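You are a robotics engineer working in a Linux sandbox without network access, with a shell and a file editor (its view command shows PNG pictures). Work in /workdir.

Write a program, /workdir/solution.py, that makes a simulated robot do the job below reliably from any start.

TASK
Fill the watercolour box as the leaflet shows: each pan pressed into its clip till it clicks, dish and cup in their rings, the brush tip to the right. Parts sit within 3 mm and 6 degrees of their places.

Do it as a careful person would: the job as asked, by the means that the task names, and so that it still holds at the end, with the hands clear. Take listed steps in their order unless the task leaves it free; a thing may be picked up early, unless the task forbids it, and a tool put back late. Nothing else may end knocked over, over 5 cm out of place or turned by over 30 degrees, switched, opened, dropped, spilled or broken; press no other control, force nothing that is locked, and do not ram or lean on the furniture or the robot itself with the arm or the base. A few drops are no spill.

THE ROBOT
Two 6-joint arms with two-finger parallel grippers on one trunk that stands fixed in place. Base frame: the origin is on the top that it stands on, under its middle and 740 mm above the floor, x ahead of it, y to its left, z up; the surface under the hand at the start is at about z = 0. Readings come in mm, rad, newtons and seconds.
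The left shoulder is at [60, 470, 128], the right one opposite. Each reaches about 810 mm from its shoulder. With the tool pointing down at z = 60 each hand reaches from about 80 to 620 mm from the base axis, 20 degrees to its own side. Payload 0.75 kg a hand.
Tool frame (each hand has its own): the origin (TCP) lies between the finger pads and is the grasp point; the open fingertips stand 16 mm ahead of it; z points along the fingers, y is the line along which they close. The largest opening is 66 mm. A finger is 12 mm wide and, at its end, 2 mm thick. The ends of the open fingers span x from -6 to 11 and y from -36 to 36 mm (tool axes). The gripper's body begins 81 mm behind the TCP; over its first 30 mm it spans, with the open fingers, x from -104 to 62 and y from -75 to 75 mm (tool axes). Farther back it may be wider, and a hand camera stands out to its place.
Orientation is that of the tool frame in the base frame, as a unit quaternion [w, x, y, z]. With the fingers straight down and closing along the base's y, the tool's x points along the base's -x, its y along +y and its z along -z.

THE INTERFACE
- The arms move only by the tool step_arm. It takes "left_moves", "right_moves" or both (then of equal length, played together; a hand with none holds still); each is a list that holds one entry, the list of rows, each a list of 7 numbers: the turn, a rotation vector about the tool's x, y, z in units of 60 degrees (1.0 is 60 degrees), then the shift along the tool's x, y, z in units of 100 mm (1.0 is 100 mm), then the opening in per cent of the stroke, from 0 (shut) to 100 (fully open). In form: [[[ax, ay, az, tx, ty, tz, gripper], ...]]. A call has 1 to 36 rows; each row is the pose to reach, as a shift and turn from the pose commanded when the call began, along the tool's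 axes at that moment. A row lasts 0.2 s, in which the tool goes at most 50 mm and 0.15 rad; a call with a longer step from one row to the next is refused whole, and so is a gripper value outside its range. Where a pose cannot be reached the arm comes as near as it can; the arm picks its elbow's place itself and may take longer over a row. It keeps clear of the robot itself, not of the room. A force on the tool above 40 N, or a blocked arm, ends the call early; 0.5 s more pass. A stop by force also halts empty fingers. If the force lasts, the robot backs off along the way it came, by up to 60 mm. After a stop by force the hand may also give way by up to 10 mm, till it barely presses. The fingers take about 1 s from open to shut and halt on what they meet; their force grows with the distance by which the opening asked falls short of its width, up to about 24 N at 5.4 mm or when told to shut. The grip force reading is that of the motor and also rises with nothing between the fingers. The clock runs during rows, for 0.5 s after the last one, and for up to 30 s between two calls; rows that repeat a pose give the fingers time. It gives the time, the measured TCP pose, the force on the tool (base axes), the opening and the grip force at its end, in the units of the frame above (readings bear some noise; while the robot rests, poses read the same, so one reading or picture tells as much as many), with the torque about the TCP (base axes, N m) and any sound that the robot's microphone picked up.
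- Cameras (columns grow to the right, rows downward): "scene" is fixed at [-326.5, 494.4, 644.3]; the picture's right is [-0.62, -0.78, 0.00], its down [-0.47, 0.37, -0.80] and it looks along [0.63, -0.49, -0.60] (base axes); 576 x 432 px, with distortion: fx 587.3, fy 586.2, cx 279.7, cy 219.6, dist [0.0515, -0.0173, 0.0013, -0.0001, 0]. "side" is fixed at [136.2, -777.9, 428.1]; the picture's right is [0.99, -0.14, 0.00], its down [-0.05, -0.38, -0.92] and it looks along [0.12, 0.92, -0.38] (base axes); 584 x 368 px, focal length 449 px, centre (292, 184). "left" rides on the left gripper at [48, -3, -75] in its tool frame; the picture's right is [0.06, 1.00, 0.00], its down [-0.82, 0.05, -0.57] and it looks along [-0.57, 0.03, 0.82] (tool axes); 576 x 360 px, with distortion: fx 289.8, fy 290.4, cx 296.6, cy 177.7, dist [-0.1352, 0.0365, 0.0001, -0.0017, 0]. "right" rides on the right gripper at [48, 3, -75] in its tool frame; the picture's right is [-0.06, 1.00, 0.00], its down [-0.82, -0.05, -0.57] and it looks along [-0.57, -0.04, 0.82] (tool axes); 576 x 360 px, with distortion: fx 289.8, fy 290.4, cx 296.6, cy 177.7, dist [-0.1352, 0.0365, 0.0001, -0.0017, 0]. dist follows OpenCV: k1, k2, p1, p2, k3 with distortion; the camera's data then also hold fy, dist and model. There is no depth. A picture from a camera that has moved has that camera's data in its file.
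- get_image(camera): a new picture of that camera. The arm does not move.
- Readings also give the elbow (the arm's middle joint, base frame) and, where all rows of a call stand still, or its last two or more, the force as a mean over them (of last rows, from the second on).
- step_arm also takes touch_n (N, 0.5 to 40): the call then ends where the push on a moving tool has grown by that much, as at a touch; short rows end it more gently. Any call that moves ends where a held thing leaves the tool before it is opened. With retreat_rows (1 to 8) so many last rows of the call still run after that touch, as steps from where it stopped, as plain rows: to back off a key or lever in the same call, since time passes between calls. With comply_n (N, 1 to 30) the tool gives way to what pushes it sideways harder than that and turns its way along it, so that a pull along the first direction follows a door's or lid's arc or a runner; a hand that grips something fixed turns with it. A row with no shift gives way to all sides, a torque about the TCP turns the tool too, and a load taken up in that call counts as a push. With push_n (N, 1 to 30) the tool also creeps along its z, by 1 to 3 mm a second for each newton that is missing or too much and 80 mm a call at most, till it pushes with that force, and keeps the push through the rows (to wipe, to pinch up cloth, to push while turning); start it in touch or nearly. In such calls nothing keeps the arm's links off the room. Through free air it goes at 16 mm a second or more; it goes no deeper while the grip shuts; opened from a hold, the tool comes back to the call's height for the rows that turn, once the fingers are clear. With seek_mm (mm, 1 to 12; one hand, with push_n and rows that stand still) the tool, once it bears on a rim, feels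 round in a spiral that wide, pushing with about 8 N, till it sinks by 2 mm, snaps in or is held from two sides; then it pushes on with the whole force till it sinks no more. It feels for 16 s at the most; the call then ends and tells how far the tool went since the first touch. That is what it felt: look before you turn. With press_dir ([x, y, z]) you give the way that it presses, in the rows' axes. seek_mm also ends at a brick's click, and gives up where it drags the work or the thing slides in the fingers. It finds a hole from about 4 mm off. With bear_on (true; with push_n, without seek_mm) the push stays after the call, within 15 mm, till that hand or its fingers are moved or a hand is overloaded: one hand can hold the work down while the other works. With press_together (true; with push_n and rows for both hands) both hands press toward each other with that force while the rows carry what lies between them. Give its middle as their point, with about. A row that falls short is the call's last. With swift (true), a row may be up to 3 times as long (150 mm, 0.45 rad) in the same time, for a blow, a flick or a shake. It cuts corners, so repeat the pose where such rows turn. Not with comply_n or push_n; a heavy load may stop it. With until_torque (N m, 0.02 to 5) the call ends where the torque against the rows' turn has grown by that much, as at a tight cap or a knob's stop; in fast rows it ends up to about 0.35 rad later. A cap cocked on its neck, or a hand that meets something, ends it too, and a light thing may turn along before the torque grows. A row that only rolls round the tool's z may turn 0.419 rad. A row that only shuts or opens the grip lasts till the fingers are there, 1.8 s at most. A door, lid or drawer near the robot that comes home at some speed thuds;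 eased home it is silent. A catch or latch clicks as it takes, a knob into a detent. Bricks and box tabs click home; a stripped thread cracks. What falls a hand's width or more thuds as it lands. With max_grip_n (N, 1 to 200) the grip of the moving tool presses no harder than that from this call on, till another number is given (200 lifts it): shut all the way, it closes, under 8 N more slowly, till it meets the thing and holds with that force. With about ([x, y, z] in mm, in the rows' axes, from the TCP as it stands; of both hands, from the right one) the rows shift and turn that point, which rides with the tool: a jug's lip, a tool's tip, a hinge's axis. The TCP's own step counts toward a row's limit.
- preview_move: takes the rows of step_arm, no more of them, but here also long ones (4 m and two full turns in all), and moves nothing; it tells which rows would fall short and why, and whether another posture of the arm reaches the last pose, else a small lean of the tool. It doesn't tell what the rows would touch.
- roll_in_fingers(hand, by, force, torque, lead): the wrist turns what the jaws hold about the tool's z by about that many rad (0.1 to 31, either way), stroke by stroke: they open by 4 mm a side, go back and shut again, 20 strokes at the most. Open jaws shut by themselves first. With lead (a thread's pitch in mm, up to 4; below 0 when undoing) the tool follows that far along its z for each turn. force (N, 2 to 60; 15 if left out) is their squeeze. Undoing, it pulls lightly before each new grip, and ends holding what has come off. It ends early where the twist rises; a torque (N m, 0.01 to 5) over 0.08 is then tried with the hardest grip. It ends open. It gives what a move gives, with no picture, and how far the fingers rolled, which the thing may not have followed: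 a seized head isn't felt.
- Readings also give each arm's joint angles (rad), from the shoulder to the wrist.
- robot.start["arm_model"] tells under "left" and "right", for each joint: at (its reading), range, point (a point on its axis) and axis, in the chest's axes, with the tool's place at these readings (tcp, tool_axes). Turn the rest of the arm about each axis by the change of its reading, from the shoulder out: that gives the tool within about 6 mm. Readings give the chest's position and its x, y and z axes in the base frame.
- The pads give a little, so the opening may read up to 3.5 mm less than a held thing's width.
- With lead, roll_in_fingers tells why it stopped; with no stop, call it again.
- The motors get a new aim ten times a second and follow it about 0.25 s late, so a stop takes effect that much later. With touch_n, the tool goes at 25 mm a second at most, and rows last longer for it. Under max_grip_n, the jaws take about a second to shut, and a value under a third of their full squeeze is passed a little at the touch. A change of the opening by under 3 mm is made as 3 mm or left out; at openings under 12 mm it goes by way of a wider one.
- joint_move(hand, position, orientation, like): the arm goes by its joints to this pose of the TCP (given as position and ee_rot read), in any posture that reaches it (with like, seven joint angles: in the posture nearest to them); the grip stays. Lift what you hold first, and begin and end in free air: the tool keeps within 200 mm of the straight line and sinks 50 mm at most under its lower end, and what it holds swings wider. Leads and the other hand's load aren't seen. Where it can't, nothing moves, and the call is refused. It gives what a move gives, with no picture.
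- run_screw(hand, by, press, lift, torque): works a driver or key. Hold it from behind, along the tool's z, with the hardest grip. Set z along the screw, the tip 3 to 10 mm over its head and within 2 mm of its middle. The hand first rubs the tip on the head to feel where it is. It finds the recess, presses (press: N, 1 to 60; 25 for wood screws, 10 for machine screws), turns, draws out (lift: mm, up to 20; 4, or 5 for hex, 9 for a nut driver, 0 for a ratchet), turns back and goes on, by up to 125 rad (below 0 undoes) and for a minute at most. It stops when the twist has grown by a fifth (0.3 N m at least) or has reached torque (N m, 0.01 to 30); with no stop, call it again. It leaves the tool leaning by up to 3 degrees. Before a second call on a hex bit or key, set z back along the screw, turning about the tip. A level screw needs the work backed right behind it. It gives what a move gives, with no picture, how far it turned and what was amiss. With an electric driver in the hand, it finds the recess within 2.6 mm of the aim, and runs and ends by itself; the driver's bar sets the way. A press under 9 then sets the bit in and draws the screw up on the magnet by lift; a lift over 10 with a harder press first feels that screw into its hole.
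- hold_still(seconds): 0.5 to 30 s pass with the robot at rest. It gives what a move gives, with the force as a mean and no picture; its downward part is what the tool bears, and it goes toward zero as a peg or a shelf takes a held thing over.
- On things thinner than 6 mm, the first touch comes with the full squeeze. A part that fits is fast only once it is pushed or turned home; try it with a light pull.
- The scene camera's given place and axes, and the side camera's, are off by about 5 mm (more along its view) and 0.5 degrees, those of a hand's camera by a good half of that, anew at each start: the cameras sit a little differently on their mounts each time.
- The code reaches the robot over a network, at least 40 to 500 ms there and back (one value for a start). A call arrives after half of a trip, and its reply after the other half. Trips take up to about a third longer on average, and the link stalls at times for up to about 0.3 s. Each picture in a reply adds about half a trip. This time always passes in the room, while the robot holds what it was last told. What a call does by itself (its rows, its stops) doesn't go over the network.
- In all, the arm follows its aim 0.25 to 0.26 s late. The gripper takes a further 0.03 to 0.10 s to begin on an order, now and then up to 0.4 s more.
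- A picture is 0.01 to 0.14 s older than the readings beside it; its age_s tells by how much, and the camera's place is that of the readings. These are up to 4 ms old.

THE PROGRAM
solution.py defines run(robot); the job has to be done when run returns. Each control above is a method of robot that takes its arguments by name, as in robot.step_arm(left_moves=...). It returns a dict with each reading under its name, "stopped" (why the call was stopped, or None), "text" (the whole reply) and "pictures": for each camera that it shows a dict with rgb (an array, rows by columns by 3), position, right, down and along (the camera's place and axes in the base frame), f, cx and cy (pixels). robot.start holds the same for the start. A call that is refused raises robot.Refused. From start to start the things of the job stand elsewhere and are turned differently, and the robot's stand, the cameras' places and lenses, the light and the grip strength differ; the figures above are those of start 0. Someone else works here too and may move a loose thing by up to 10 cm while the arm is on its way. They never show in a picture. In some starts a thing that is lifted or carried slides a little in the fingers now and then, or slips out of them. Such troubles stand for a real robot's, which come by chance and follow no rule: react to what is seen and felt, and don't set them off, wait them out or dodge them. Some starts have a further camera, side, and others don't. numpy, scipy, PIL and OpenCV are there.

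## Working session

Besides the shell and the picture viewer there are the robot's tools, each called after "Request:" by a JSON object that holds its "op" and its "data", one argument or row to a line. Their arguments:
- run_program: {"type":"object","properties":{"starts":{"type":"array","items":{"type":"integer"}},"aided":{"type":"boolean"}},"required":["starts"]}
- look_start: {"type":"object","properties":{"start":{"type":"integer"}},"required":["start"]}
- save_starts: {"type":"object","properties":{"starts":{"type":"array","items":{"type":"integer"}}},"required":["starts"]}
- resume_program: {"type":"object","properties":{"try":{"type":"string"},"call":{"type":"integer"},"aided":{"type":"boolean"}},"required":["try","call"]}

Start 0 reads:
clock: 0.0
left_position: [335.3, 385.7, 288.3]
left_ee_rot: [-0.009, 0.0, 1.0, 0.003]
left_force: [0.8, -0.3, -0.1]
left_ft_torque: [-0.01, 0.0, 0.0]
left_gripper_width: 66.0
left_grip_force: 0.1
left_joint angles: [0.297, -0.206, 0.0, 1.595, 0.0, 1.772, 0.295]
left_elbow: [57.0, 470.7, 434.0]
right_position: [287.2, 2.7, 218.6]
right_ee_rot: [-0.005, -0.006, 1.0, -0.009]
right_force: [0.6, 1.0, 0.6]
right_ft_torque: [-0.02, -0.03, 0.0]
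right_gripper_width: 66.0
right_grip_force: 0.1
right_joint angles: [1.122, 0.778, 0.0, 0.387, 0.002, 1.998, 1.112]
right_elbow: [170.0, -241.9, 300.1]
chest position: [0.1, 0.1, 127.9]
chest axes: [[1.0, 0.0004, 0.0], [-0.0004, 1.0, 0.0], [0.0, 0.0, 1.0]]
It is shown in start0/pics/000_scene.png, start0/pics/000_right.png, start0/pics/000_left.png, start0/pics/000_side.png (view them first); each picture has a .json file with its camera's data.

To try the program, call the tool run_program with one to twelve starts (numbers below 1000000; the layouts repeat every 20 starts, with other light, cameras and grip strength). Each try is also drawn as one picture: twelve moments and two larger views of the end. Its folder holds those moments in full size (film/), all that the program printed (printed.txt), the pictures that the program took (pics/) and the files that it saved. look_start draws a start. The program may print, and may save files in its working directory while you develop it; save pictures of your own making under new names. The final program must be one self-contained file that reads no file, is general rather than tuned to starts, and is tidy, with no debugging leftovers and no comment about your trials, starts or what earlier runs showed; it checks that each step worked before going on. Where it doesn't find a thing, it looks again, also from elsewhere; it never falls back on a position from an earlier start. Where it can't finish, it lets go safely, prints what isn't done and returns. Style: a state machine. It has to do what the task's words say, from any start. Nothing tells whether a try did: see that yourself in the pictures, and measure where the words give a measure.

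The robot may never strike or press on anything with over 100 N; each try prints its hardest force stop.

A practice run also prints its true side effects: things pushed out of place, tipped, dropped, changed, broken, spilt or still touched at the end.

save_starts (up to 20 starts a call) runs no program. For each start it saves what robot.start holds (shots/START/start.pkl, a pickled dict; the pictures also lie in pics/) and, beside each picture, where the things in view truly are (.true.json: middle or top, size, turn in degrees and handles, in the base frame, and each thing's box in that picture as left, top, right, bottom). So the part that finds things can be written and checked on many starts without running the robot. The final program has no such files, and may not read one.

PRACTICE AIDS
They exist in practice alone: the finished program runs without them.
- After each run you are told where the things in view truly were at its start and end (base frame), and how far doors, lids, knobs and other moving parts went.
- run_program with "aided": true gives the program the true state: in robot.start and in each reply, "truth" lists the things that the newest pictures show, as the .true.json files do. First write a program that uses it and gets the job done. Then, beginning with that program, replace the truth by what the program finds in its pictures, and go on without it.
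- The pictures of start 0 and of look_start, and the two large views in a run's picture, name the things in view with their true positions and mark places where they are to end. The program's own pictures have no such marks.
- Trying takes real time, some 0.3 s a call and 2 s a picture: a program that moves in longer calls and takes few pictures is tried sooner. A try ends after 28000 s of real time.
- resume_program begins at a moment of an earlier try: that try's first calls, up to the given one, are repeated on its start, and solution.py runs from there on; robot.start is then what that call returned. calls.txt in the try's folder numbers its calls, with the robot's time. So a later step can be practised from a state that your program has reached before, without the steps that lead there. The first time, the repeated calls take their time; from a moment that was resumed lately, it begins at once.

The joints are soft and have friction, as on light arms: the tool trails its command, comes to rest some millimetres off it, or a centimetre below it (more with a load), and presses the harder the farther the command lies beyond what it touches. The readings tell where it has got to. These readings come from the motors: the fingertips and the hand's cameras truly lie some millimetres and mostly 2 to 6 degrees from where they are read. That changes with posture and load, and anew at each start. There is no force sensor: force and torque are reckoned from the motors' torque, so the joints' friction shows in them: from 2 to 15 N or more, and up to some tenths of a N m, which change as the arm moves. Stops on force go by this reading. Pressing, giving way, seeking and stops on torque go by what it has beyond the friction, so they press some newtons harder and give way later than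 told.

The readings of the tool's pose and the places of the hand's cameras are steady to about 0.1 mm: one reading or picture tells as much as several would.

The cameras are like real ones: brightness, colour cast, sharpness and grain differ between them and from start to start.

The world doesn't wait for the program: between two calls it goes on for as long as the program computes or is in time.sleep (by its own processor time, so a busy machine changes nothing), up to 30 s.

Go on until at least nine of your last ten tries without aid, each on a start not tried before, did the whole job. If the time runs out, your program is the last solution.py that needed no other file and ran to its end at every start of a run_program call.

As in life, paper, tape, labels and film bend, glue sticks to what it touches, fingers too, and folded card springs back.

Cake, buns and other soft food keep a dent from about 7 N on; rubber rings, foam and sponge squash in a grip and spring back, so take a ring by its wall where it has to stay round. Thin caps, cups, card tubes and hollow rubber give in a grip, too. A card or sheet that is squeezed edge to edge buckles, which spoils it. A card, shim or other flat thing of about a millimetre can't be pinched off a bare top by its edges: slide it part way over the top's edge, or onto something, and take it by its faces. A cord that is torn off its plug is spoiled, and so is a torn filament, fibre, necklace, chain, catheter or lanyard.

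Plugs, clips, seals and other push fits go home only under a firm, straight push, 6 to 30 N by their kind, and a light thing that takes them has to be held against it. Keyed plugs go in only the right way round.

```bash
cd /workdir; ls -laR . | head -50; cat start0/pics/*.json | head -150; nproc; python3 -c "import cv2, scipy, numpy; print(cv2.__version__, scipy.__version__, numpy.__version__)"
```

```text
.:
total 16
drwxr-xr-x  4 agent agent 4096 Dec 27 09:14 .
drwxr-xr-x 22 root  root  4096 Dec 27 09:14 ..
drwxr-xr-x  2 agent agent 4096 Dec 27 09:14 pics
drwxr-xr-x  3 agent agent 4096 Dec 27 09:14 start0

./pics:
total 8
drwxr-xr-x 2 agent agent 4096 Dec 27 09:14 .
drwxr-xr-x 4 agent agent 4096 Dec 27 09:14 ..

./start0:
total 12
drwxr-xr-x 3 agent agent 4096 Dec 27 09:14 .
drwxr-xr-x 4 agent agent 4096 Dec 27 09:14 ..
drwxr-xr-x 2 agent agent 4096 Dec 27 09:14 pics

./start0/pics:
total 1384
drwxr-xr-x 2 agent agent   4096 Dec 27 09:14 .
drwxr-xr-x 3 agent agent   4096 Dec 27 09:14 ..
-rw-r--r-- 1 agent agent    274 Jan  1  1970 000_left.json
-rw-r--r-- 1 agent agent 278830 Jan  1  1970 000_left.png
-rw-r--r-- 1 agent agent    274 Jan  1  1970 000_right.json
-rw-r--r-- 1 agent agent 350269 Jan  1  1970 000_right.png
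-rw-r--r-- 1 agent agent    276 Jan  1  1970 000_scene.json
-rw-r--r-- 1 agent agent 401250 Jan  1  1970 000_scene.png
-rw-r--r-- 1 agent agent    195 Jan  1  1970 000_side.json
-rw-r--r-- 1 agent agent 355591 Jan  1  1970 000_side.png
{"position": [289.0, 382.8, 364.4], "right": [-0.0603, 0.9981, 0.0067], "down": [0.8265, 0.0461, 0.5611], "along": [0.5598, 0.0393, -0.8277], "f": 289.8, "cx": 296.6, "cy": 177.7, "fy": 290.4, "dist": [-0.1352, 0.0365, 0.0001, -0.0017, 0], "model": "radial", "age_s": 0.036}{"position": [240.4, 6.8, 294.2], "right": [0.0474, 0.9987, -0.0181], "down": [0.8228, -0.0288, 0.5677], "along": [0.5665, -0.0417, -0.8231], "f": 289.8, "cx": 296.6, "cy": 177.7, "fy": 290.4, "dist": [-0.1352, 0.0365, 0.0001, -0.0017, 0], "model": "radial", "age_s": 0.022}{"position": [-326.5, 494.4, 644.3], "right": [-0.6201, -0.7845, 0.0], "down": [-0.4739, 0.3746, -0.7969], "along": [0.6252, -0.4942, -0.6041], "f": 587.3, "cx": 279.7, "cy": 219.6, "fy": 586.2, "dist": [0.0515, -0.0173, 0.0013, -0.0001, 0], "model": "radial", "age_s": 0.028}{"position": [136.2, -777.9, 428.1], "right": [0.9908, -0.135, 0.0], "down": [-0.0517, -0.3796, -0.9237], "along": [0.1247, 0.9152, -0.3831], "f": 448.8, "cx": 292.0, "cy": 184.0, "age_s": 0.042}2
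4.12.0 1.16.1 2.3.5
```

View /workdir/start0/pics/000_scene.png

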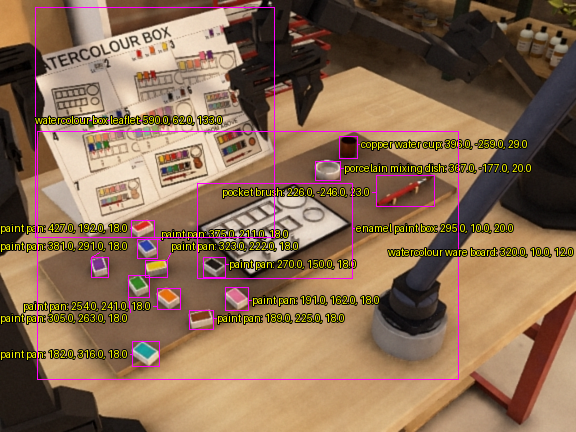

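View /workdir/start0/pics/000_right.png

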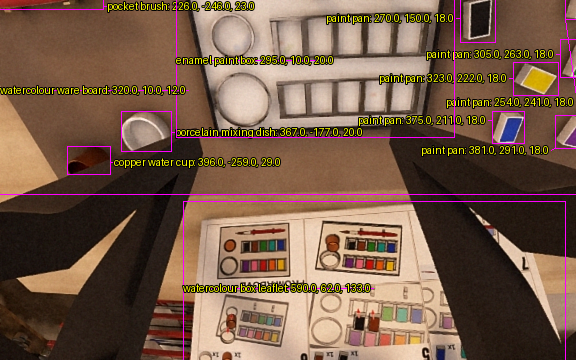

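View /workdir/start0/pics/000_left.png

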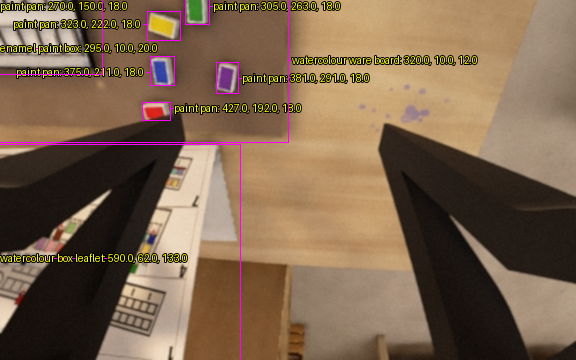

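View /workdir/start0/pics/000_side.png

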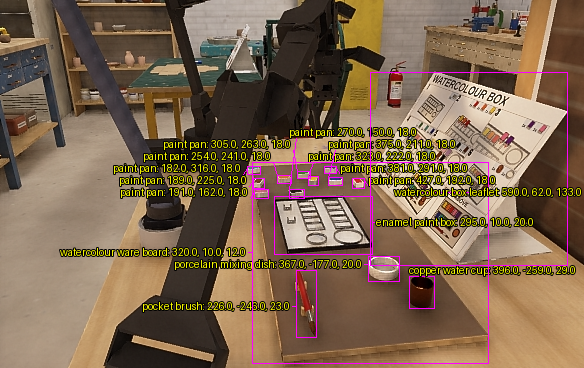

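Request:
{"op": "save_starts", "data": {
  "starts": [0,1,2,3,4,5,6,7,8,9,10,11,12,13,14,15,16,17,18,19]
}}

```text
shots/0: start.pkl, pics/000_scene.true.json, pics/000_right.true.json, pics/000_left.true.json, pics/000_side.true.json
shots/1: start.pkl, pics/000_scene.true.json, pics/000_right.true.json, pics/000_left.true.json, pics/000_side.true.json
shots/2: start.pkl, pics/000_scene.true.json, pics/000_right.true.json, pics/000_left.true.json, pics/000_side.true.json
shots/3: start.pkl, pics/000_scene.true.json, pics/000_right.true.json, pics/000_left.true.json, pics/000_side.true.json
shots/4: start.pkl, pics/000_scene.true.json, pics/000_right.true.json, pics/000_left.true.json, pics/000_side.true.json
shots/5: start.pkl, pics/000_scene.true.json, pics/000_right.true.json, pics/000_left.true.json, pics/000_side.true.json
shots/6: start.pkl, pics/000_scene.true.json, pics/000_right.true.json, pics/000_left.true.json, pics/000_side.true.json
shots/7: start.pkl, pics/000_scene.true.json, pics/000_right.true.json, pics/000_left.true.json, pics/000_side.true.json
shots/8: start.pkl, pics/000_scene.true.json, pics/000_right.true.json, pics/000_left.true.json, pics/000_side.true.json
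shots/9: start.pkl, pics/000_scene.true.json, pics/000_right.true.json, pics/000_left.true.json, pics/000_side.true.json
shots/10: start.pkl, pics/000_scene.true.json, pics/000_right.true.json, pics/000_left.true.json, pics/000_side.true.json
shots/11: start.pkl, pics/000_scene.true.json, pics/000_right.true.json, pics/000_left.true.json, pics/000_side.true.json
shots/12: start.pkl, pics/000_scene.true.json, pics/000_right.true.json, pics/000_left.true.json, pics/000_side.true.json
shots/13: start.pkl, pics/000_scene.true.json, pics/000_right.true.json, pics/000_left.true.json, pics/000_side.true.json
shots/14: start.pkl, pics/000_scene.true.json, pics/000_right.true.json, pics/000_left.true.json, pics/000_side.true.json
shots/15: start.pkl, pics/000_scene.true.json, pics/000_right.true.json, pics/000_left.true.json, pics/000_side.true.json
shots/16: start.pkl, pics/000_scene.true.json, pics/000_right.true.json, pics/000_left.true.json, pics/000_side.true.json
shots/17: start.pkl, pics/000_scene.true.json, pics/000_right.true.json, pics/000_left.true.json, pics/000_side.true.json
shots/18: start.pkl, pics/000_scene.true.json, pics/000_right.true.json, pics/000_left.true.json, pics/000_side.true.json
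shots/19: start.pkl, pics/000_scene.true.json, pics/000_right.true.json, pics/000_left.true.json, pics/000_side.true.json
```

```bash
cd /workdir; ls -R shots/0 shots/1; cat shots/0/pics/000_scene.true.json; python3 -c "
import pickle
d=pickle.load(open('shots/0/start.pkl','rb'))
for k,v in d.items():
    if k=='pictures':
        for c,p in v.items(): print(c,{a:(b if a!='rgb' else b.shape) for a,b in p.items()})
    else: print(k,':',v)
"
```

```text
shots/0:
pics
start.pkl

shots/0/pics:
000_left.json
000_left.png
000_left.true.json
000_right.json
000_right.png
000_right.true.json
000_scene.json
000_scene.png
000_scene.true.json
000_side.json
000_side.png
000_side.true.json

shots/1:
pics
start.pkl

shots/1/pics:
000_left.json
000_left.png
000_left.true.json
000_right.json
000_right.png
000_right.true.json
000_scene.json
000_scene.png
000_scene.true.json
000_side.json
000_side.png
000_side.true.json
{"time_s": 0.0, "things": [{"name": "porcelain mixing dish", "centre": [367.0, -177.0, 20.0], "size": [49.0, 49.0, 16.0], "yaw": -154.0, "tilt": 0, "foot_top_z": [12.0, 28.0], "box": [315, 161, 340, 180]}, {"name": "copper water cup", "centre": [396.0, -259.0, 29.0], "size": [33.0, 33.0, 34.0], "yaw": -153.0, "tilt": 0, "foot_top_z": [12.0, 46.0], "box": [339, 136, 357, 158]}, {"name": "pocket brush", "centre": [226.0, -246.0, 23.0], "size": [153.0, 10.0, 10.0], "yaw": -90.0, "tilt": 5, "foot_top_z": [18.0, 28.0], "box": [376, 175, 434, 206]}, {"name": "paint pan", "centre": [323.0, 222.0, 18.0], "size": [19.0, 30.0, 12.0], "yaw": 162.0, "tilt": 0, "foot_top_z": [12.0, 24.0], "box": [145, 260, 167, 277]}, {"name": "paint pan", "centre": [254.0, 241.0, 18.0], "size": [19.0, 30.0, 12.0], "yaw": 98.0, "tilt": 0, "foot_top_z": [12.0, 24.0], "box": [157, 288, 180, 309]}, {"name":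 "paint pan", "centre": [427.0, 192.0, 18.0], "size": [19.0, 30.0, 12.0], "yaw": -177.0, "tilt": 0, "foot_top_z": [12.0, 24.0], "box": [131, 220, 154, 237]}, {"name": "paint pan", "centre": [191.0, 162.0, 18.0], "size": [19.0, 30.0, 12.0], "yaw": -88.0, "tilt": 0, "foot_top_z": [12.0, 24.0], "box": [225, 287, 248, 310]}, {"name": "paint pan", "centre": [381.0, 291.0, 18.0], "size": [19.0, 30.0, 12.0], "yaw": 77.0, "tilt": 0, "foot_top_z": [12.0, 24.0], "box": [91, 257, 108, 277]}, {"name": "paint pan", "centre": [375.0, 211.0, 18.0], "size": [19.0, 30.0, 12.0], "yaw": -91.0, "tilt": 0, "foot_top_z": [12.0, 24.0], "box": [137, 239, 157, 258]}, {"name": "paint pan", "centre": [182.0, 316.0, 18.0], "size": [19.0, 30.0, 12.0], "yaw": -74.0, "tilt": 0, "foot_top_z": [12.0, 24.0], "box": [132, 341, 159, 366]}, {"name": "paint pan", "centre": [305.0, 263.0, 18.0], "size": [19.0, 30.0, 12.0], "yaw": -93.0, "tilt": 0, "foot_top_z": [12.0, 24.0], "box": [128, 275, 149, 297]}, {"name": "paint pan", "centre": [189.0, 225.0, 18.0], "size": [19.0, 30.0, 12.0], "yaw": -20.0, "tilt": 0, "foot_top_z": [12.0, 24.0], "box": [189, 310, 213, 329]}, {"name": "paint pan", "centre": [270.0, 150.0, 18.0], "size": [19.0, 30.0, 12.0], "yaw": -79.0, "tilt": 0, "foot_top_z": [12.0, 24.0], "box": [203, 257, 225, 277]}, {"name": "enamel paint box", "centre": [295.0, 10.0, 20.0], "size": [216.0, 156.0, 16.0], "yaw": -90.0, "tilt": 0, "foot_top_z": [12.0, 29.0], "box": [197, 183, 352, 278]}, {"name": "watercolour ware board", "centre": [320.0, 10.0, 12.0], "size": [700.0, 280.0, 24.0], "yaw": -90.0, "tilt": 0, "foot_top_z": [0.0, 25.0], "box": [37, 131, 458, 379]}, {"name": "watercolour box leaflet", "centre": [590.0, 62.0, 133.0], "size": [420.0, 193.0, 265.0], "yaw": -86.0, "tilt": 0, "foot_top_z": [0.0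, 265.0], "box": [35, 7, 274, 237]}]}stopped : None
text : clock: 0.0
left_position: [335.3, 385.7, 288.3]
left_ee_rot: [-0.009, 0.0, 1.0, 0.003]
left_force: [0.8, -0.3, -0.1]
left_ft_torque: [-0.01, 0.0, 0.0]
left_gripper_width: 66.0
left_grip_force: 0.1
left_joint angles: [0.297, -0.206, 0.0, 1.595, 0.0, 1.772, 0.295]
left_elbow: [57.0, 470.7, 434.0]
right_position: [287.2, 2.7, 218.6]
right_ee_rot: [-0.005, -0.006, 1.0, -0.009]
right_force: [0.6, 1.0, 0.6]
right_ft_torque: [-0.02, -0.03, 0.0]
right_gripper_width: 66.0
right_grip_force: 0.1
right_joint angles: [1.122, 0.778, 0.0, 0.387, 0.002, 1.998, 1.112]
right_elbow: [170.0, -241.9, 300.1]
chest position: [0.1, 0.1, 127.9]
chest axes: [[1.0, 0.0004, 0.0], [-0.0004, 1.0, 0.0], [0.0, 0.0, 1.0]]
clock : 0.0
left_position : [335.3, 385.7, 288.3]
left_ee_rot : [-0.009, 0.0, 1.0, 0.003]
left_force : [0.8, -0.3, -0.1]
left_ft_torque : [-0.01, 0.0, 0.0]
left_gripper_width : 66.0
left_grip_force : 0.1
left_joint angles : [0.297, -0.206, 0.0, 1.595, 0.0, 1.772, 0.295]
left_elbow : [57.0, 470.7, 434.0]
right_position : [287.2, 2.7, 218.6]
right_ee_rot : [-0.005, -0.006, 1.0, -0.009]
right_force : [0.6, 1.0, 0.6]
right_ft_torque : [-0.02, -0.03, 0.0]
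right_gripper_width : 66.0
right_grip_force : 0.1
right_joint angles : [1.122, 0.778, 0.0, 0.387, 0.002, 1.998, 1.112]
right_elbow : [170.0, -241.9, 300.1]
chest position : [0.1, 0.1, 127.9]
chest axes : [[1.0, 0.0004, 0.0], [-0.0004, 1.0, 0.0], [0.0, 0.0, 1.0]]
scene {'position': array([-326.5,  494.4,  644.3]), 'right': array([-0.6201, -0.7845,  0.    ]), 'down': array([-0.4739,  0.3746, -0.7969]), 'along': array([ 0.6252, -0.4942, -0.6041]), 'f': 587.3, 'cx': 279.7, 'cy': 219.6, 'fy': 586.2, 'dist': array([ 0.0515, -0.0173,  0.0013, -0.0001,  0.    ]), 'model': 'radial', 'age_s': 0.028, 'rgb': (432, 576, 3)}
right {'position': array([240.4,   6.8, 294.2]), 'right': array([ 0.0474,  0.9987, -0.0181]), 'down': array([ 0.8228, -0.0288,  0.5677]), 'along': array([ 0.5665, -0.0417, -0.8231]), 'f': 289.8, 'cx': 296.6, 'cy': 177.7, 'fy': 290.4, 'dist': array([-1.352e-01,  3.650e-02,  1.000e-04, -1.700e-03,  0.000e+00]), 'model': 'radial', 'age_s': 0.022, 'rgb': (360, 576, 3)}
left {'position': array([289. , 382.8, 364.4]), 'right': array([-0.0603,  0.9981,  0.0067]), 'down': array([0.8265, 0.0461, 0.5611]), 'along': array([ 0.5598,  0.0393, -0.8277]), 'f': 289.8, 'cx': 296.6, 'cy': 177.7, 'fy': 290.4, 'dist': array([-1.352e-01,  3.650e-02,  1.000e-04, -1.700e-03,  0.000e+00]), 'model': 'radial', 'age_s': 0.036, 'rgb': (360, 576, 3)}
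side {'position': array([ 136.2, -777.9,  428.1]), 'right': array([ 0.9908, -0.135 ,  0.    ]), 'down': array([-0.0517, -0.3796, -0.9237]), 'along': array([ 0.1247,  0.9152, -0.3831]), 'f': 448.8, 'cx': 292.0, 'cy': 184.0, 'age_s': 0.042, 'rgb': (368, 584, 3)}
arm_model : {'left': {'at': [0.29688, -0.20612, 0.0, 1.59558, 0.0007, 1.77151, 0.29548], 'range': [[-3.05433, 3.05433], [-1.81514, 1.22173], [0.0, 0.0], [0.03491, 3.10669], [-3.05433, 3.05433], [-1.8326, 2.19911], [-3.05433, 3.05433]], 'point': [[60.0, 470.0, -48.0], [60.0, 470.0, 0.0], [60.0, 470.0, 0.0], [57.0, 470.9, 305.9], [245.1, 413.3, 341.9], [339.2, 384.6, 360.0], [337.2, 385.1, 255.3]], 'axis': [[0.0, 0.0, -1.0], [0.2926, 0.9562, 0.0], [0.0, 0.0, 0.0], [0.2926, 0.9562, 0.0], [-0.9405, 0.2878, -0.1804], [0.2927, 0.9562, -0.0007], [0.0187, -0.0049, 0.9998]], 'slides': [False, False, False, False, False, False, False], 'tcp': [335.5, 385.6, 160.3], 'tool_axes': [[-0.9998, 0.0007, 0.0179], [0.0008, 1.0, 0.0049], [-0.0179, 0.0049, -0.9998]]}, 'right': {'at': [1.12207, 0.77772, 0.0, 0.38764, 0.00244, 1.9977, 1.1109], 'range': [[-3.05433, 3.05433], [-1.81514, 1.22173], [0.0, 0.0], [0.03491, 3.10669], [-3.05433, 3.05433], [-1.8326, 2.19911], [-3.05433, 3.05433]], 'point': [[60.0, -470.0, -48.0], [60.0, -470.0, 0.0], [60.0, -470.0, 0.0], [169.7, -242.1, 172.0], [249.4, -76.5, 250.9], [289.3, 6.3, 290.4], [288.1, 4.3, 185.6]], 'axis': [[0.0, 0.0, 1.0], [-0.901, 0.4338, 0.0], [0.0, 0.0, 0.0], [-0.901, 0.4338, 0.0], [0.3986, 0.828, 0.3944], [-0.9014, 0.433, 0.0022], [-0.0113, -0.0184, -0.9998]], 'slides': [False, False, False, False, False, False, False], 'tcp': [287.1, 2.6, 90.7], 'tool_axes': [[-0.9999, -0.0112, 0.0107], [-0.0114, 0.9998, -0.0183], [-0.0105, -0.0184, -0.9998]]}}
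```

```bash
cd /workdir; mkdir -p tmp; cat > tmp/mont.py <<'E'
import cv2, numpy as np, sys
def mont(files, cols, scale=1.0, out='tmp/m.png'):
    ims=[cv2.imread(f) if isinstance(f,str) else f for f in files]
    ims=[i for i in ims if i is not None]
    ims=[cv2.resize(i,None,fx=scale,fy=scale,interpolation=cv2.INTER_CUBIC if scale>1 else cv2.INTER_AREA) for i in ims]
    h=max(i.shape[0] for i in ims); w=max(i.shape[1] for i in ims)
    rows=(len(ims)+cols-1)//cols
    M=np.zeros((rows*h,cols*w,3),np.uint8)
    for k,i in enumerate(ims):
        M[k//cols*h:k//cols*h+i.shape[0], k%cols*w:k%cols*w+i.shape[1]]=i
    cv2.imwrite(out,M)
if __name__=='__main__':
    mont(sys.argv[4:],int(sys.argv[2]),float(sys.argv[3]),sys.argv[1])
E
python3 tmp/mont.py tmp/a.png 3 1 shots/{0,1,2,3,4,5,6,7,8}/pics/000_scene.png
python3 tmp/mont.py tmp/b.png 1 3 shots/0/pics/000_scene.png
python3 - <<'E'
import json,pickle,numpy as np
for s in range(20):
    d=pickle.load(open(f'shots/{s}/start.pkl','rb'))
    T={}
    for c in d['pictures']:
        for t in json.load(open(f'shots/{s}/pics/000_{c}.true.json'))['things']:
            T[(t['name'],tuple(t['centre']))]=t
    print(s,list(d['pictures']),d['left_position'],d['right_position'],d['pictures']['scene']['position'], 'npans',sum(k[0]=='paint pan' for k in T))
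    for k,t in T.items():
        if k[0]!='paint pan': print('    ',t['name'],t['centre'],t['size'],t['yaw'],t['tilt'],t['foot_top_z'])
    print('    pans',[(int(t['centre'][0]),int(t['centre'][1])) for k,t in T.items() if k[0]=='paint pan'], set(tuple(t['size']+t['foot_top_z']) for k,t in T.items() if k[0]=='paint pan'))
E
```

```text
0 ['scene', 'right', 'left', 'side'] [335.3, 385.7, 288.3] [287.2, 2.7, 218.6] [-326.5  494.4  644.3] npans 10
     porcelain mixing dish [367.0, -177.0, 20.0] [49.0, 49.0, 16.0] -154.0 0 [12.0, 28.0]
     copper water cup [396.0, -259.0, 29.0] [33.0, 33.0, 34.0] -153.0 0 [12.0, 46.0]
     pocket brush [226.0, -246.0, 23.0] [153.0, 10.0, 10.0] -90.0 5 [18.0, 28.0]
     enamel paint box [295.0, 10.0, 20.0] [216.0, 156.0, 16.0] -90.0 0 [12.0, 29.0]
     watercolour ware board [320.0, 10.0, 12.0] [700.0, 280.0, 24.0] -90.0 0 [0.0, 25.0]
     watercolour box leaflet [590.0, 62.0, 133.0] [420.0, 193.0, 265.0] -86.0 0 [0.0, 265.0]
    pans [(323, 222), (254, 241), (427, 192), (191, 162), (381, 291), (375, 211), (182, 316), (305, 263), (189, 225), (270, 150)] {(19.0, 30.0, 12.0, 12.0, 24.0)}
1 ['scene', 'right', 'left', 'side'] [437.6, 360.0, 221.0] [337.6, -97.0, 219.3] [-184.   614.7  611.2] npans 10
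     porcelain mixing dish [426.0, -227.0, 20.0] [49.0, 49.0, 16.0] -167.0 0 [12.0, 28.0]
     copper water cup [356.0, -386.0, 29.0] [33.0, 33.0, 34.0] 4.0 0 [12.0, 46.0]
     pocket brush [226.0, -296.0, 23.0] [153.0, 10.0, 10.0] -90.0 5 [18.0, 28.0]
     enamel paint box [295.0, -40.0, 20.0] [216.0, 156.0, 16.0] -90.0 0 [12.0, 29.0]
     watercolour ware board [320.0, -40.0, 12.0] [700.0, 280.0, 24.0] -90.0 0 [0.0, 25.0]
     watercolour box leaflet [603.0, -78.0, 133.0] [420.0, 193.0, 265.0] -93.0 0 [0.0, 265.0]
    pans [(355, 185), (222, 220), (436, 79), (235, 109), (425, 277), (456, 185), (235, 265), (305, 213), (235, 161), (323, 115)] {(19.0, 30.0, 12.0, 12.0, 24.0)}
2 ['scene', 'right', 'left', 'side'] [299.9, 188.5, 245.3] [345.0, -67.6, 219.0] [775.9 373.2 763.7] npans 10
     porcelain mixing dish [432.0, -192.0, 20.0] [49.0, 49.0, 16.0] 94.0 0 [12.0, 28.0]
     copper water cup [440.0, -319.0, 29.0] [33.0, 33.0, 34.0] 100.0 0 [12.0, 46.0]
     pocket brush [226.0, -296.0, 23.0] [153.0, 10.0, 10.0] -90.0 5 [18.0, 28.0]
     enamel paint box [295.0, -40.0, 20.0] [216.0, 156.0, 16.0] -90.0 0 [12.0, 29.0]
     watercolour ware board [320.0, -40.0, 12.0] [700.0, 280.0, 24.0] -90.0 0 [0.0, 25.0]
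     watercolour box leaflet [601.0, -55.0, 133.0] [420.0, 193.0, 265.0] -93.0 0 [0.0, 265.0]
    pans [(305, 161), (251, 195), (375, 109), (235, 109), (432, 258), (457, 164), (231, 290), (349, 240), (202, 157), (305, 109)] {(19.0, 30.0, 12.0, 12.0, 24.0)}
3 ['scene', 'right', 'left', 'side'] [322.9, 142.7, 255.5] [314.1, -160.1, 220.5] [-198.4 -697.  1197.9] npans 10
     porcelain mixing dish [428.0, -295.0, 20.0] [49.0, 49.0, 16.0] -49.0 0 [12.0, 28.0]
     copper water cup [368.0, -468.0, 17.0] [33.0, 33.0, 34.0] 145.0 0 [0.0, 34.0]
     pocket brush [226.0, -346.0, 23.0] [153.0, 10.0, 10.0] -90.0 5 [18.0, 28.0]
     enamel paint box [295.0, -90.0, 20.0] [216.0, 156.0, 16.0] -90.0 0 [12.0, 29.0]
     watercolour ware board [320.0, -90.0, 12.0] [700.0, 280.0, 24.0] -90.0 0 [0.0, 25.0]
     watercolour box leaflet [592.0, -108.0, 133.0] [420.0, 193.0, 265.0] -95.0 0 [0.0, 265.0]
    pans [(311, 132), (187, 182), (406, 42), (164, 13), (361, 241), (375, 111), (235, 215), (340, 181), (220, 125), (289, 59)] {(19.0, 30.0, 12.0, 0.0, 12.0), (19.0, 30.0, 12.0, 12.0, 24.0)}
4 ['scene', 'right', 'left', 'side'] [319.5, 393.6, 309.9] [287.1, 0.7, 218.2] [-345.8  648.4  611.3] npans 10
     porcelain mixing dish [309.0, -170.0, 20.0] [49.0, 49.0, 16.0] -110.0 0 [12.0, 28.0]
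     copper water cup [218.0, -251.0, 29.0] [33.0, 33.0, 34.0] 77.0 0 [12.0, 46.0]
     pocket brush [126.0, -246.0, 23.0] [153.0, 10.0, 10.0] -90.0 5 [18.0, 28.0]
     watercolour ware board [220.0, 10.0, 12.0] [700.0, 280.0, 24.0] -90.0 0 [0.0, 25.0]
     enamel paint box [195.0, 10.0, 20.0] [216.0, 156.0, 16.0] -90.0 0 [12.0, 29.0]
     watercolour box leaflet [507.0, -68.0, 133.0] [420.0, 193.0, 265.0] -89.0 0 [0.0, 265.0]
    pans [(267, 195), (50, 266), (306, 102), (83, 174), (305, 347), (337, 218), (140, 330), (227, 271), (135, 211), (206, 175)] {(19.0, 30.0, 12.0, 0.0, 12.0), (19.0, 30.0, 12.0, 12.0, 24.0)}
5 ['scene', 'right', 'left', 'side'] [340.1, 243.2, 220.9] [283.8, -44.7, 240.2] [ 729.3 -566.8  647.3] npans 10
     porcelain mixing dish [453.0, -245.0, 20.0] [49.0, 49.0, 16.0] 134.0 0 [12.0, 28.0]
     copper water cup [413.0, -337.0, 29.0] [33.0, 33.0, 34.0] 47.0 0 [12.0, 46.0]
     pocket brush [226.0, -296.0, 23.0] [153.0, 10.0, 10.0] -90.0 5 [18.0, 28.0]
     enamel paint box [295.0, -40.0, 20.0] [216.0, 156.0, 16.0] -90.0 0 [12.0, 29.0]
     watercolour ware board [320.0, -40.0, 12.0] [700.0, 280.0, 24.0] -90.0 0 [0.0, 25.0]
     watercolour box leaflet [609.0, -40.0, 133.0] [420.0, 193.0, 265.0] -90.0 0 [0.0, 265.0]
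    pans [(330, 154), (235, 213), (425, 51), (194, 106), (435, 291), (449, 147), (252, 319), (345, 224), (194, 164), (305, 109)] {(19.0, 30.0, 12.0, -1.0, 27.0), (19.0, 30.0, 12.0, 12.0, 24.0)}
6 ['scene', 'right', 'left', 'side'] [363.3, 206.6, 220.8] [324.2, -137.3, 220.3] [-382.3  608.9 1021.2] npans 10
     porcelain mixing dish [399.0, -275.0, 20.0] [49.0, 49.0, 16.0] -98.0 0 [12.0, 28.0]
     copper water cup [374.0, -378.0, 29.0] [33.0, 33.0, 34.0] 37.0 0 [12.0, 46.0]
     pocket brush [225.0, -347.0, 23.0] [153.0, 10.0, 10.0] -90.0 5 [18.0, 28.0]
     enamel paint box [295.0, -90.0, 20.0] [216.0, 156.0, 16.0] -90.0 0 [12.0, 29.0]
     watercolour ware board [320.0, -90.0, 12.0] [700.0, 280.0, 24.0] -90.0 0 [0.0, 25.0]
     watercolour box leaflet [580.0, -79.0, 133.0] [420.0, 193.0, 265.0] -91.0 0 [0.0, 265.0]
    pans [(305, 111), (134, 134), (352, 50), (184, 27), (340, 225), (367, 99), (152, 244), (305, 163), (146, 77), (305, 59)] {(19.0, 30.0, 12.0, 0.0, 12.0), (19.0, 30.0, 12.0, 0.0, 19.0), (19.0, 30.0, 12.0, 12.0, 24.0)}
7 ['scene', 'right', 'left', 'side'] [284.6, 307.3, 338.2] [394.7, -470.0, 202.2] [-277.4 -468.6  838.2] npans 10
     porcelain mixing dish [394.0, -165.0, 20.0] [49.0, 49.0, 16.0] 167.0 0 [12.0, 28.0]
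     copper water cup [407.0, -302.0, 29.0] [33.0, 33.0, 34.0] -30.0 0 [12.0, 46.0]
     pocket brush [225.0, -247.0, 23.0] [153.0, 10.0, 10.0] -90.0 5 [18.0, 28.0]
     enamel paint box [295.0, 10.0, 20.0] [216.0, 156.0, 16.0] -90.0 0 [12.0, 29.0]
    pans [(261, 177), (135, 292), (375, 159), (162, 150), (397, 355), (375, 211), (249, 397), (305, 263), (199, 234), (305, 159)] {(19.0, 30.0, 12.0, 0.0, 12.0), (19.0, 30.0, 12.0, 12.0, 24.0)}
8 ['scene', 'right', 'left', 'side'] [304.6, 181.0, 248.2] [278.6, -70.8, 253.9] [-246.2  463.3  756.8] npans 10
     porcelain mixing dish [389.0, -210.0, 20.0] [49.0, 49.0, 16.0] -114.0 0 [12.0, 28.0]
     copper water cup [332.0, -411.0, 17.0] [33.0, 33.0, 34.0] 143.0 0 [0.0, 34.0]
     pocket brush [225.0, -297.0, 23.0] [153.0, 10.0, 10.0] -90.0 5 [18.0, 28.0]
     enamel paint box [295.0, -40.0, 20.0] [216.0, 156.0, 16.0] -90.0 0 [12.0, 29.0]
     watercolour ware board [320.0, -40.0, 12.0] [700.0, 280.0, 24.0] -90.0 0 [0.0, 25.0]
     watercolour box leaflet [613.0, -43.0, 133.0] [420.0, 193.0, 265.0] -92.0 0 [0.0, 265.0]
    pans [(284, 153), (158, 205), (417, 77), (158, 30), (359, 284), (375, 161), (153, 257), (278, 223), (164, 149), (305, 109)] {(19.0, 30.0, 12.0, 0.0, 23.0), (19.0, 30.0, 12.0, 0.0, 12.0), (19.0, 30.0, 12.0, 12.0, 24.0)}
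9 ['scene', 'right', 'left', 'side'] [278.9, 218.3, 325.9] [338.9, -90.9, 219.6] [-246.   523.1  719.6] npans 10
     porcelain mixing dish [440.0, -243.0, 20.0] [49.0, 49.0, 16.0] 158.0 0 [12.0, 28.0]
     copper water cup [330.0, -381.0, 29.0] [33.0, 33.0, 34.0] 113.0 0 [12.0, 46.0]
     pocket brush [226.0, -296.0, 23.0] [153.0, 10.0, 10.0] -90.0 5 [18.0, 28.0]
     enamel paint box [295.0, -40.0, 20.0] [216.0, 156.0, 16.0] -90.0 0 [12.0, 29.0]
     watercolour ware board [320.0, -40.0, 12.0] [700.0, 280.0, 24.0] -90.0 0 [0.0, 25.0]
     watercolour box leaflet [617.0, -71.0, 133.0] [420.0, 193.0, 265.0] -90.0 0 [0.0, 265.0]
    pans [(294, 155), (160, 212), (426, 119), (184, 91), (385, 241), (375, 161), (144, 278), (305, 213), (204, 171), (275, 104)] {(19.0, 30.0, 12.0, 0.0, 12.0), (19.0, 30.0, 12.0, 12.0, 24.0)}
10 ['scene', 'right', 'left', 'side'] [267.3, 233.2, 318.0] [347.0, -57.9, 218.3] [-338.7 -742.1 1017.8] npans 10
     porcelain mixing dish [430.0, -239.0, 20.0] [49.0, 49.0, 16.0] 55.0 0 [12.0, 28.0]
     copper water cup [329.0, -299.0, 29.0] [33.0, 33.0, 34.0] -136.0 0 [12.0, 46.0]
     pocket brush [226.0, -296.0, 23.0] [153.0, 10.0, 10.0] -90.0 5 [18.0, 28.0]
     enamel paint box [295.0, -40.0, 20.0] [216.0, 156.0, 16.0] -90.0 0 [12.0, 29.0]
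     watercolour ware board [320.0, -40.0, 12.0] [700.0, 280.0, 24.0] -90.0 0 [0.0, 25.0]
     watercolour box leaflet [581.0, -56.0, 133.0] [420.0, 193.0, 265.0] -90.0 0 [0.0, 265.0]
    pans [(305, 161), (235, 213), (375, 109), (129, 109), (326, 287), (375, 161), (129, 240), (305, 213), (156, 194), (254, 111)] {(19.0, 30.0, 12.0, 0.0, 12.0), (19.0, 30.0, 12.0, 12.0, 24.0)}
11 ['scene', 'right', 'left', 'side'] [361.4, 208.7, 219.8] [278.3, -71.9, 262.5] [ 265.  -749.5  670. ] npans 10
     porcelain mixing dish [360.0, -237.0, 20.0] [49.0, 49.0, 16.0] -128.0 0 [12.0, 28.0]
     copper water cup [411.0, -342.0, 29.0] [33.0, 33.0, 34.0] -164.0 0 [12.0, 46.0]
     pocket brush [226.0, -296.0, 23.0] [153.0, 10.0, 10.0] -90.0 5 [18.0, 28.0]
     enamel paint box [295.0, -40.0, 20.0] [216.0, 156.0, 16.0] -90.0 0 [12.0, 29.0]
     watercolour ware board [320.0, -40.0, 12.0] [700.0, 280.0, 24.0] -90.0 0 [0.0, 25.0]
     watercolour box leaflet [590.0, -38.0, 133.0] [420.0, 193.0, 265.0] -88.0 0 [0.0, 265.0]
    pans [(305, 161), (238, 228), (408, 2), (210, 114), (336, 256), (455, 143), (235, 265), (305, 213), (235, 161), (321, 96)] {(19.0, 30.0, 12.0, 12.0, 24.0)}
12 ['scene', 'right', 'left', 'side'] [352.5, 334.7, 243.4] [394.5, -470.6, 201.8] [-279.6  361.9  837.3] npans 10
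     porcelain mixing dish [365.0, -151.0, 20.0] [49.0, 49.0, 16.0] -176.0 0 [12.0, 28.0]
     copper water cup [271.0, -328.0, 29.0] [33.0, 33.0, 34.0] -5.0 0 [12.0, 46.0]
     pocket brush [175.0, -247.0, 23.0] [153.0, 10.0, 10.0] -90.0 5 [18.0, 28.0]
     enamel paint box [245.0, 10.0, 20.0] [216.0, 156.0, 16.0] -90.0 0 [12.0, 29.0]
     watercolour ware board [270.0, 10.0, 12.0] [700.0, 280.0, 24.0] -90.0 0 [0.0, 25.0]
     watercolour box leaflet [536.0, -20.0, 133.0] [420.0, 193.0, 265.0] -89.0 0 [0.0, 265.0]
    pans [(255, 211), (185, 263), (365, 46), (185, 159), (323, 278), (364, 181), (185, 315), (262, 247), (185, 211), (255, 159)] {(19.0, 30.0, 12.0, 12.0, 24.0)}
13 ['scene', 'right', 'left', 'side'] [350.5, 324.4, 261.9] [346.5, -58.8, 219.1] [-103.7  452.8  856.5] npans 10
     porcelain mixing dish [430.0, -157.0, 20.0] [49.0, 49.0, 16.0] 144.0 0 [12.0, 28.0]
     copper water cup [347.0, -279.0, 29.0] [33.0, 33.0, 34.0] 106.0 0 [12.0, 46.0]
     pocket brush [225.0, -297.0, 23.0] [153.0, 10.0, 10.0] -90.0 5 [18.0, 28.0]
     enamel paint box [295.0, -40.0, 20.0] [216.0, 156.0, 16.0] -90.0 0 [12.0, 29.0]
     watercolour ware board [320.0, -40.0, 12.0] [700.0, 280.0, 24.0] -90.0 0 [0.0, 25.0]
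     watercolour box leaflet [587.0, -93.0, 133.0] [420.0, 193.0, 265.0] -92.0 0 [0.0, 265.0]
    pans [(305, 161), (126, 207), (366, 114), (153, 50), (375, 265), (375, 161), (174, 290), (292, 207), (189, 154), (275, 109)] {(19.0, 30.0, 12.0, 0.0, 12.0), (19.0, 30.0, 12.0, 0.0, 19.0), (19.0, 30.0, 12.0, -1.0, 30.0), (19.0, 30.0, 12.0, 12.0, 24.0)}
14 ['scene', 'right', 'left', 'side'] [349.4, 229.8, 220.8] [349.6, -35.5, 218.3] [-455.8  705.7  932.8] npans 10
     porcelain mixing dish [388.0, -241.0, 20.0] [49.0, 49.0, 16.0] -89.0 0 [12.0, 28.0]
     copper water cup [356.0, -433.0, 16.0] [33.0, 33.0, 34.0] 4.0 90 [-3.0, 36.0]
     pocket brush [175.0, -297.0, 23.0] [153.0, 10.0, 10.0] -90.0 5 [18.0, 28.0]
     watercolour ware board [270.0, -40.0, 12.0] [700.0, 280.0, 24.0] -90.0 0 [0.0, 25.0]
     enamel paint box [245.0, -40.0, 20.0] [216.0, 156.0, 16.0] -90.0 0 [12.0, 29.0]
     watercolour box leaflet [556.0, -74.0, 133.0] [420.0, 193.0, 265.0] -90.0 0 [0.0, 265.0]
    pans [(226, 151), (185, 213), (380, 136), (185, 109), (311, 229), (325, 161), (107, 252), (255, 213), (170, 155), (296, 92)] {(19.0, 30.0, 12.0, 0.0, 12.0), (19.0, 30.0, 12.0, 12.0, 24.0)}
15 ['scene', 'right', 'left', 'side'] [394.9, 359.9, 265.3] [282.9, -54.2, 273.3] [-344.5  693.2 1010.9] npans 10
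     porcelain mixing dish [441.0, -184.0, 20.0] [49.0, 49.0, 16.0] -117.0 0 [12.0, 28.0]
     copper water cup [434.0, -328.0, 29.0] [33.0, 33.0, 34.0] 111.0 0 [12.0, 46.0]
     pocket brush [225.0, -297.0, 23.0] [153.0, 10.0, 10.0] -90.0 5 [18.0, 28.0]
     enamel paint box [295.0, -40.0, 20.0] [216.0, 156.0, 16.0] -90.0 0 [12.0, 29.0]
     watercolour ware board [320.0, -40.0, 12.0] [700.0, 280.0, 24.0] -90.0 0 [0.0, 25.0]
     watercolour box leaflet [604.0, -22.0, 133.0] [420.0, 193.0, 265.0] -89.0 0 [0.0, 265.0]
    pans [(287, 177), (202, 223), (375, 109), (235, 109), (339, 338), (438, 168), (225, 335), (288, 243), (235, 161), (305, 109)] {(19.0, 30.0, 12.0, 0.0, 12.0), (19.0, 30.0, 12.0, 0.0, 19.0), (19.0, 30.0, 12.0, 12.0, 24.0)}
16 ['scene', 'right', 'left', 'side'] [349.4, 228.8, 220.7] [282.9, -47.4, 249.1] [-336.6  461.8 1146.2] npans 10
     porcelain mixing dish [354.0, -248.0, 20.0] [49.0, 49.0, 16.0] 119.0 0 [12.0, 28.0]
     copper water cup [444.0, -291.0, 29.0] [33.0, 33.0, 34.0] -119.0 0 [12.0, 46.0]
     pocket brush [226.0, -296.0, 23.0] [153.0, 10.0, 10.0] -90.0 5 [18.0, 28.0]
     enamel paint box [295.0, -40.0, 20.0] [216.0, 156.0, 16.0] -90.0 0 [12.0, 29.0]
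     watercolour ware board [320.0, -40.0, 12.0] [700.0, 280.0, 24.0] -90.0 0 [0.0, 25.0]
     watercolour box leaflet [606.0, -103.0, 133.0] [420.0, 193.0, 265.0] -91.0 0 [0.0, 265.0]
    pans [(305, 161), (190, 198), (341, 112), (140, 73), (348, 253), (379, 177), (160, 248), (256, 214), (184, 148), (255, 130)] {(19.0, 30.0, 12.0, 0.0, 12.0), (19.0, 30.0, 12.0, 12.0, 24.0)}
17 ['scene', 'right', 'left', 'side'] [264.0, 325.0, 347.0] [286.5, -16.6, 218.5] [663.2 330.5 845.6] npans 10
     porcelain mixing dish [347.0, -188.0, 20.0] [49.0, 49.0, 16.0] 38.0 0 [12.0, 28.0]
     copper water cup [272.0, -228.0, 29.0] [33.0, 33.0, 34.0] -66.0 0 [12.0, 46.0]
     pocket brush [176.0, -246.0, 23.0] [153.0, 10.0, 10.0] -90.0 5 [18.0, 28.0]
     enamel paint box [245.0, 10.0, 20.0] [216.0, 156.0, 16.0] -90.0 0 [12.0, 29.0]
     watercolour ware board [270.0, 10.0, 12.0] [700.0, 280.0, 24.0] -90.0 0 [0.0, 25.0]
     watercolour box leaflet [561.0, 4.0, 133.0] [420.0, 193.0, 265.0] -92.0 0 [0.0, 265.0]
    pans [(323, 219), (185, 263), (424, 184), (185, 159), (360, 374), (372, 205), (111, 288), (235, 258), (180, 222), (255, 159)] {(19.0, 30.0, 12.0, 0.0, 12.0), (19.0, 30.0, 12.0, 0.0, 24.0), (19.0, 30.0, 12.0, 12.0, 24.0)}
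18 ['scene', 'right', 'left', 'side'] [297.5, 193.3, 286.0] [344.2, -70.7, 219.4] [-269.3  557.1  599.1] npans 10
     porcelain mixing dish [384.0, -244.0, 20.0] [49.0, 49.0, 16.0] 51.0 0 [12.0, 28.0]
     copper water cup [390.0, -317.0, 29.0] [33.0, 33.0, 34.0] 73.0 0 [12.0, 46.0]
     pocket brush [226.0, -296.0, 23.0] [153.0, 10.0, 10.0] -90.0 5 [18.0, 28.0]
     enamel paint box [295.0, -40.0, 20.0] [216.0, 156.0, 16.0] -90.0 0 [12.0, 29.0]
     watercolour ware board [320.0, -40.0, 12.0] [700.0, 280.0, 24.0] -90.0 0 [0.0, 25.0]
     watercolour box leaflet [596.0, -69.0, 133.0] [420.0, 193.0, 265.0] -92.0 0 [0.0, 265.0]
    pans [(283, 187), (181, 218), (404, 58), (161, 118), (397, 262), (399, 171), (255, 327), (331, 216), (191, 174), (277, 99)] {(19.0, 30.0, 12.0, 0.0, 23.0), (19.0, 30.0, 12.0, 0.0, 12.0), (19.0, 30.0, 12.0, 12.0, 24.0)}
19 ['scene', 'right', 'left', 'side'] [358.2, 215.5, 220.5] [336.3, -105.0, 246.2] [-342.8  447.3  621.9] npans 10
     porcelain mixing dish [447.0, -248.0, 20.0] [49.0, 49.0, 16.0] -82.0 0 [12.0, 28.0]
     copper water cup [369.0, -348.0, 29.0] [33.0, 33.0, 34.0] -74.0 0 [12.0, 46.0]
     pocket brush [226.0, -296.0, 23.0] [153.0, 10.0, 10.0] -90.0 5 [18.0, 28.0]
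     enamel paint box [295.0, -40.0, 20.0] [216.0, 156.0, 16.0] -90.0 0 [12.0, 29.0]
     watercolour ware board [320.0, -40.0, 12.0] [700.0, 280.0, 24.0] -90.0 0 [0.0, 25.0]
     watercolour box leaflet [600.0, -27.0, 133.0] [420.0, 193.0, 265.0] -87.0 0 [0.0, 265.0]
    pans [(305, 161), (143, 177), (401, 108), (155, 69), (343, 284), (375, 161), (228, 277), (256, 203), (235, 136), (305, 109)] {(19.0, 30.0, 12.0, 0.0, 12.0), (19.0, 30.0, 12.0, 12.0, 24.0)}
```

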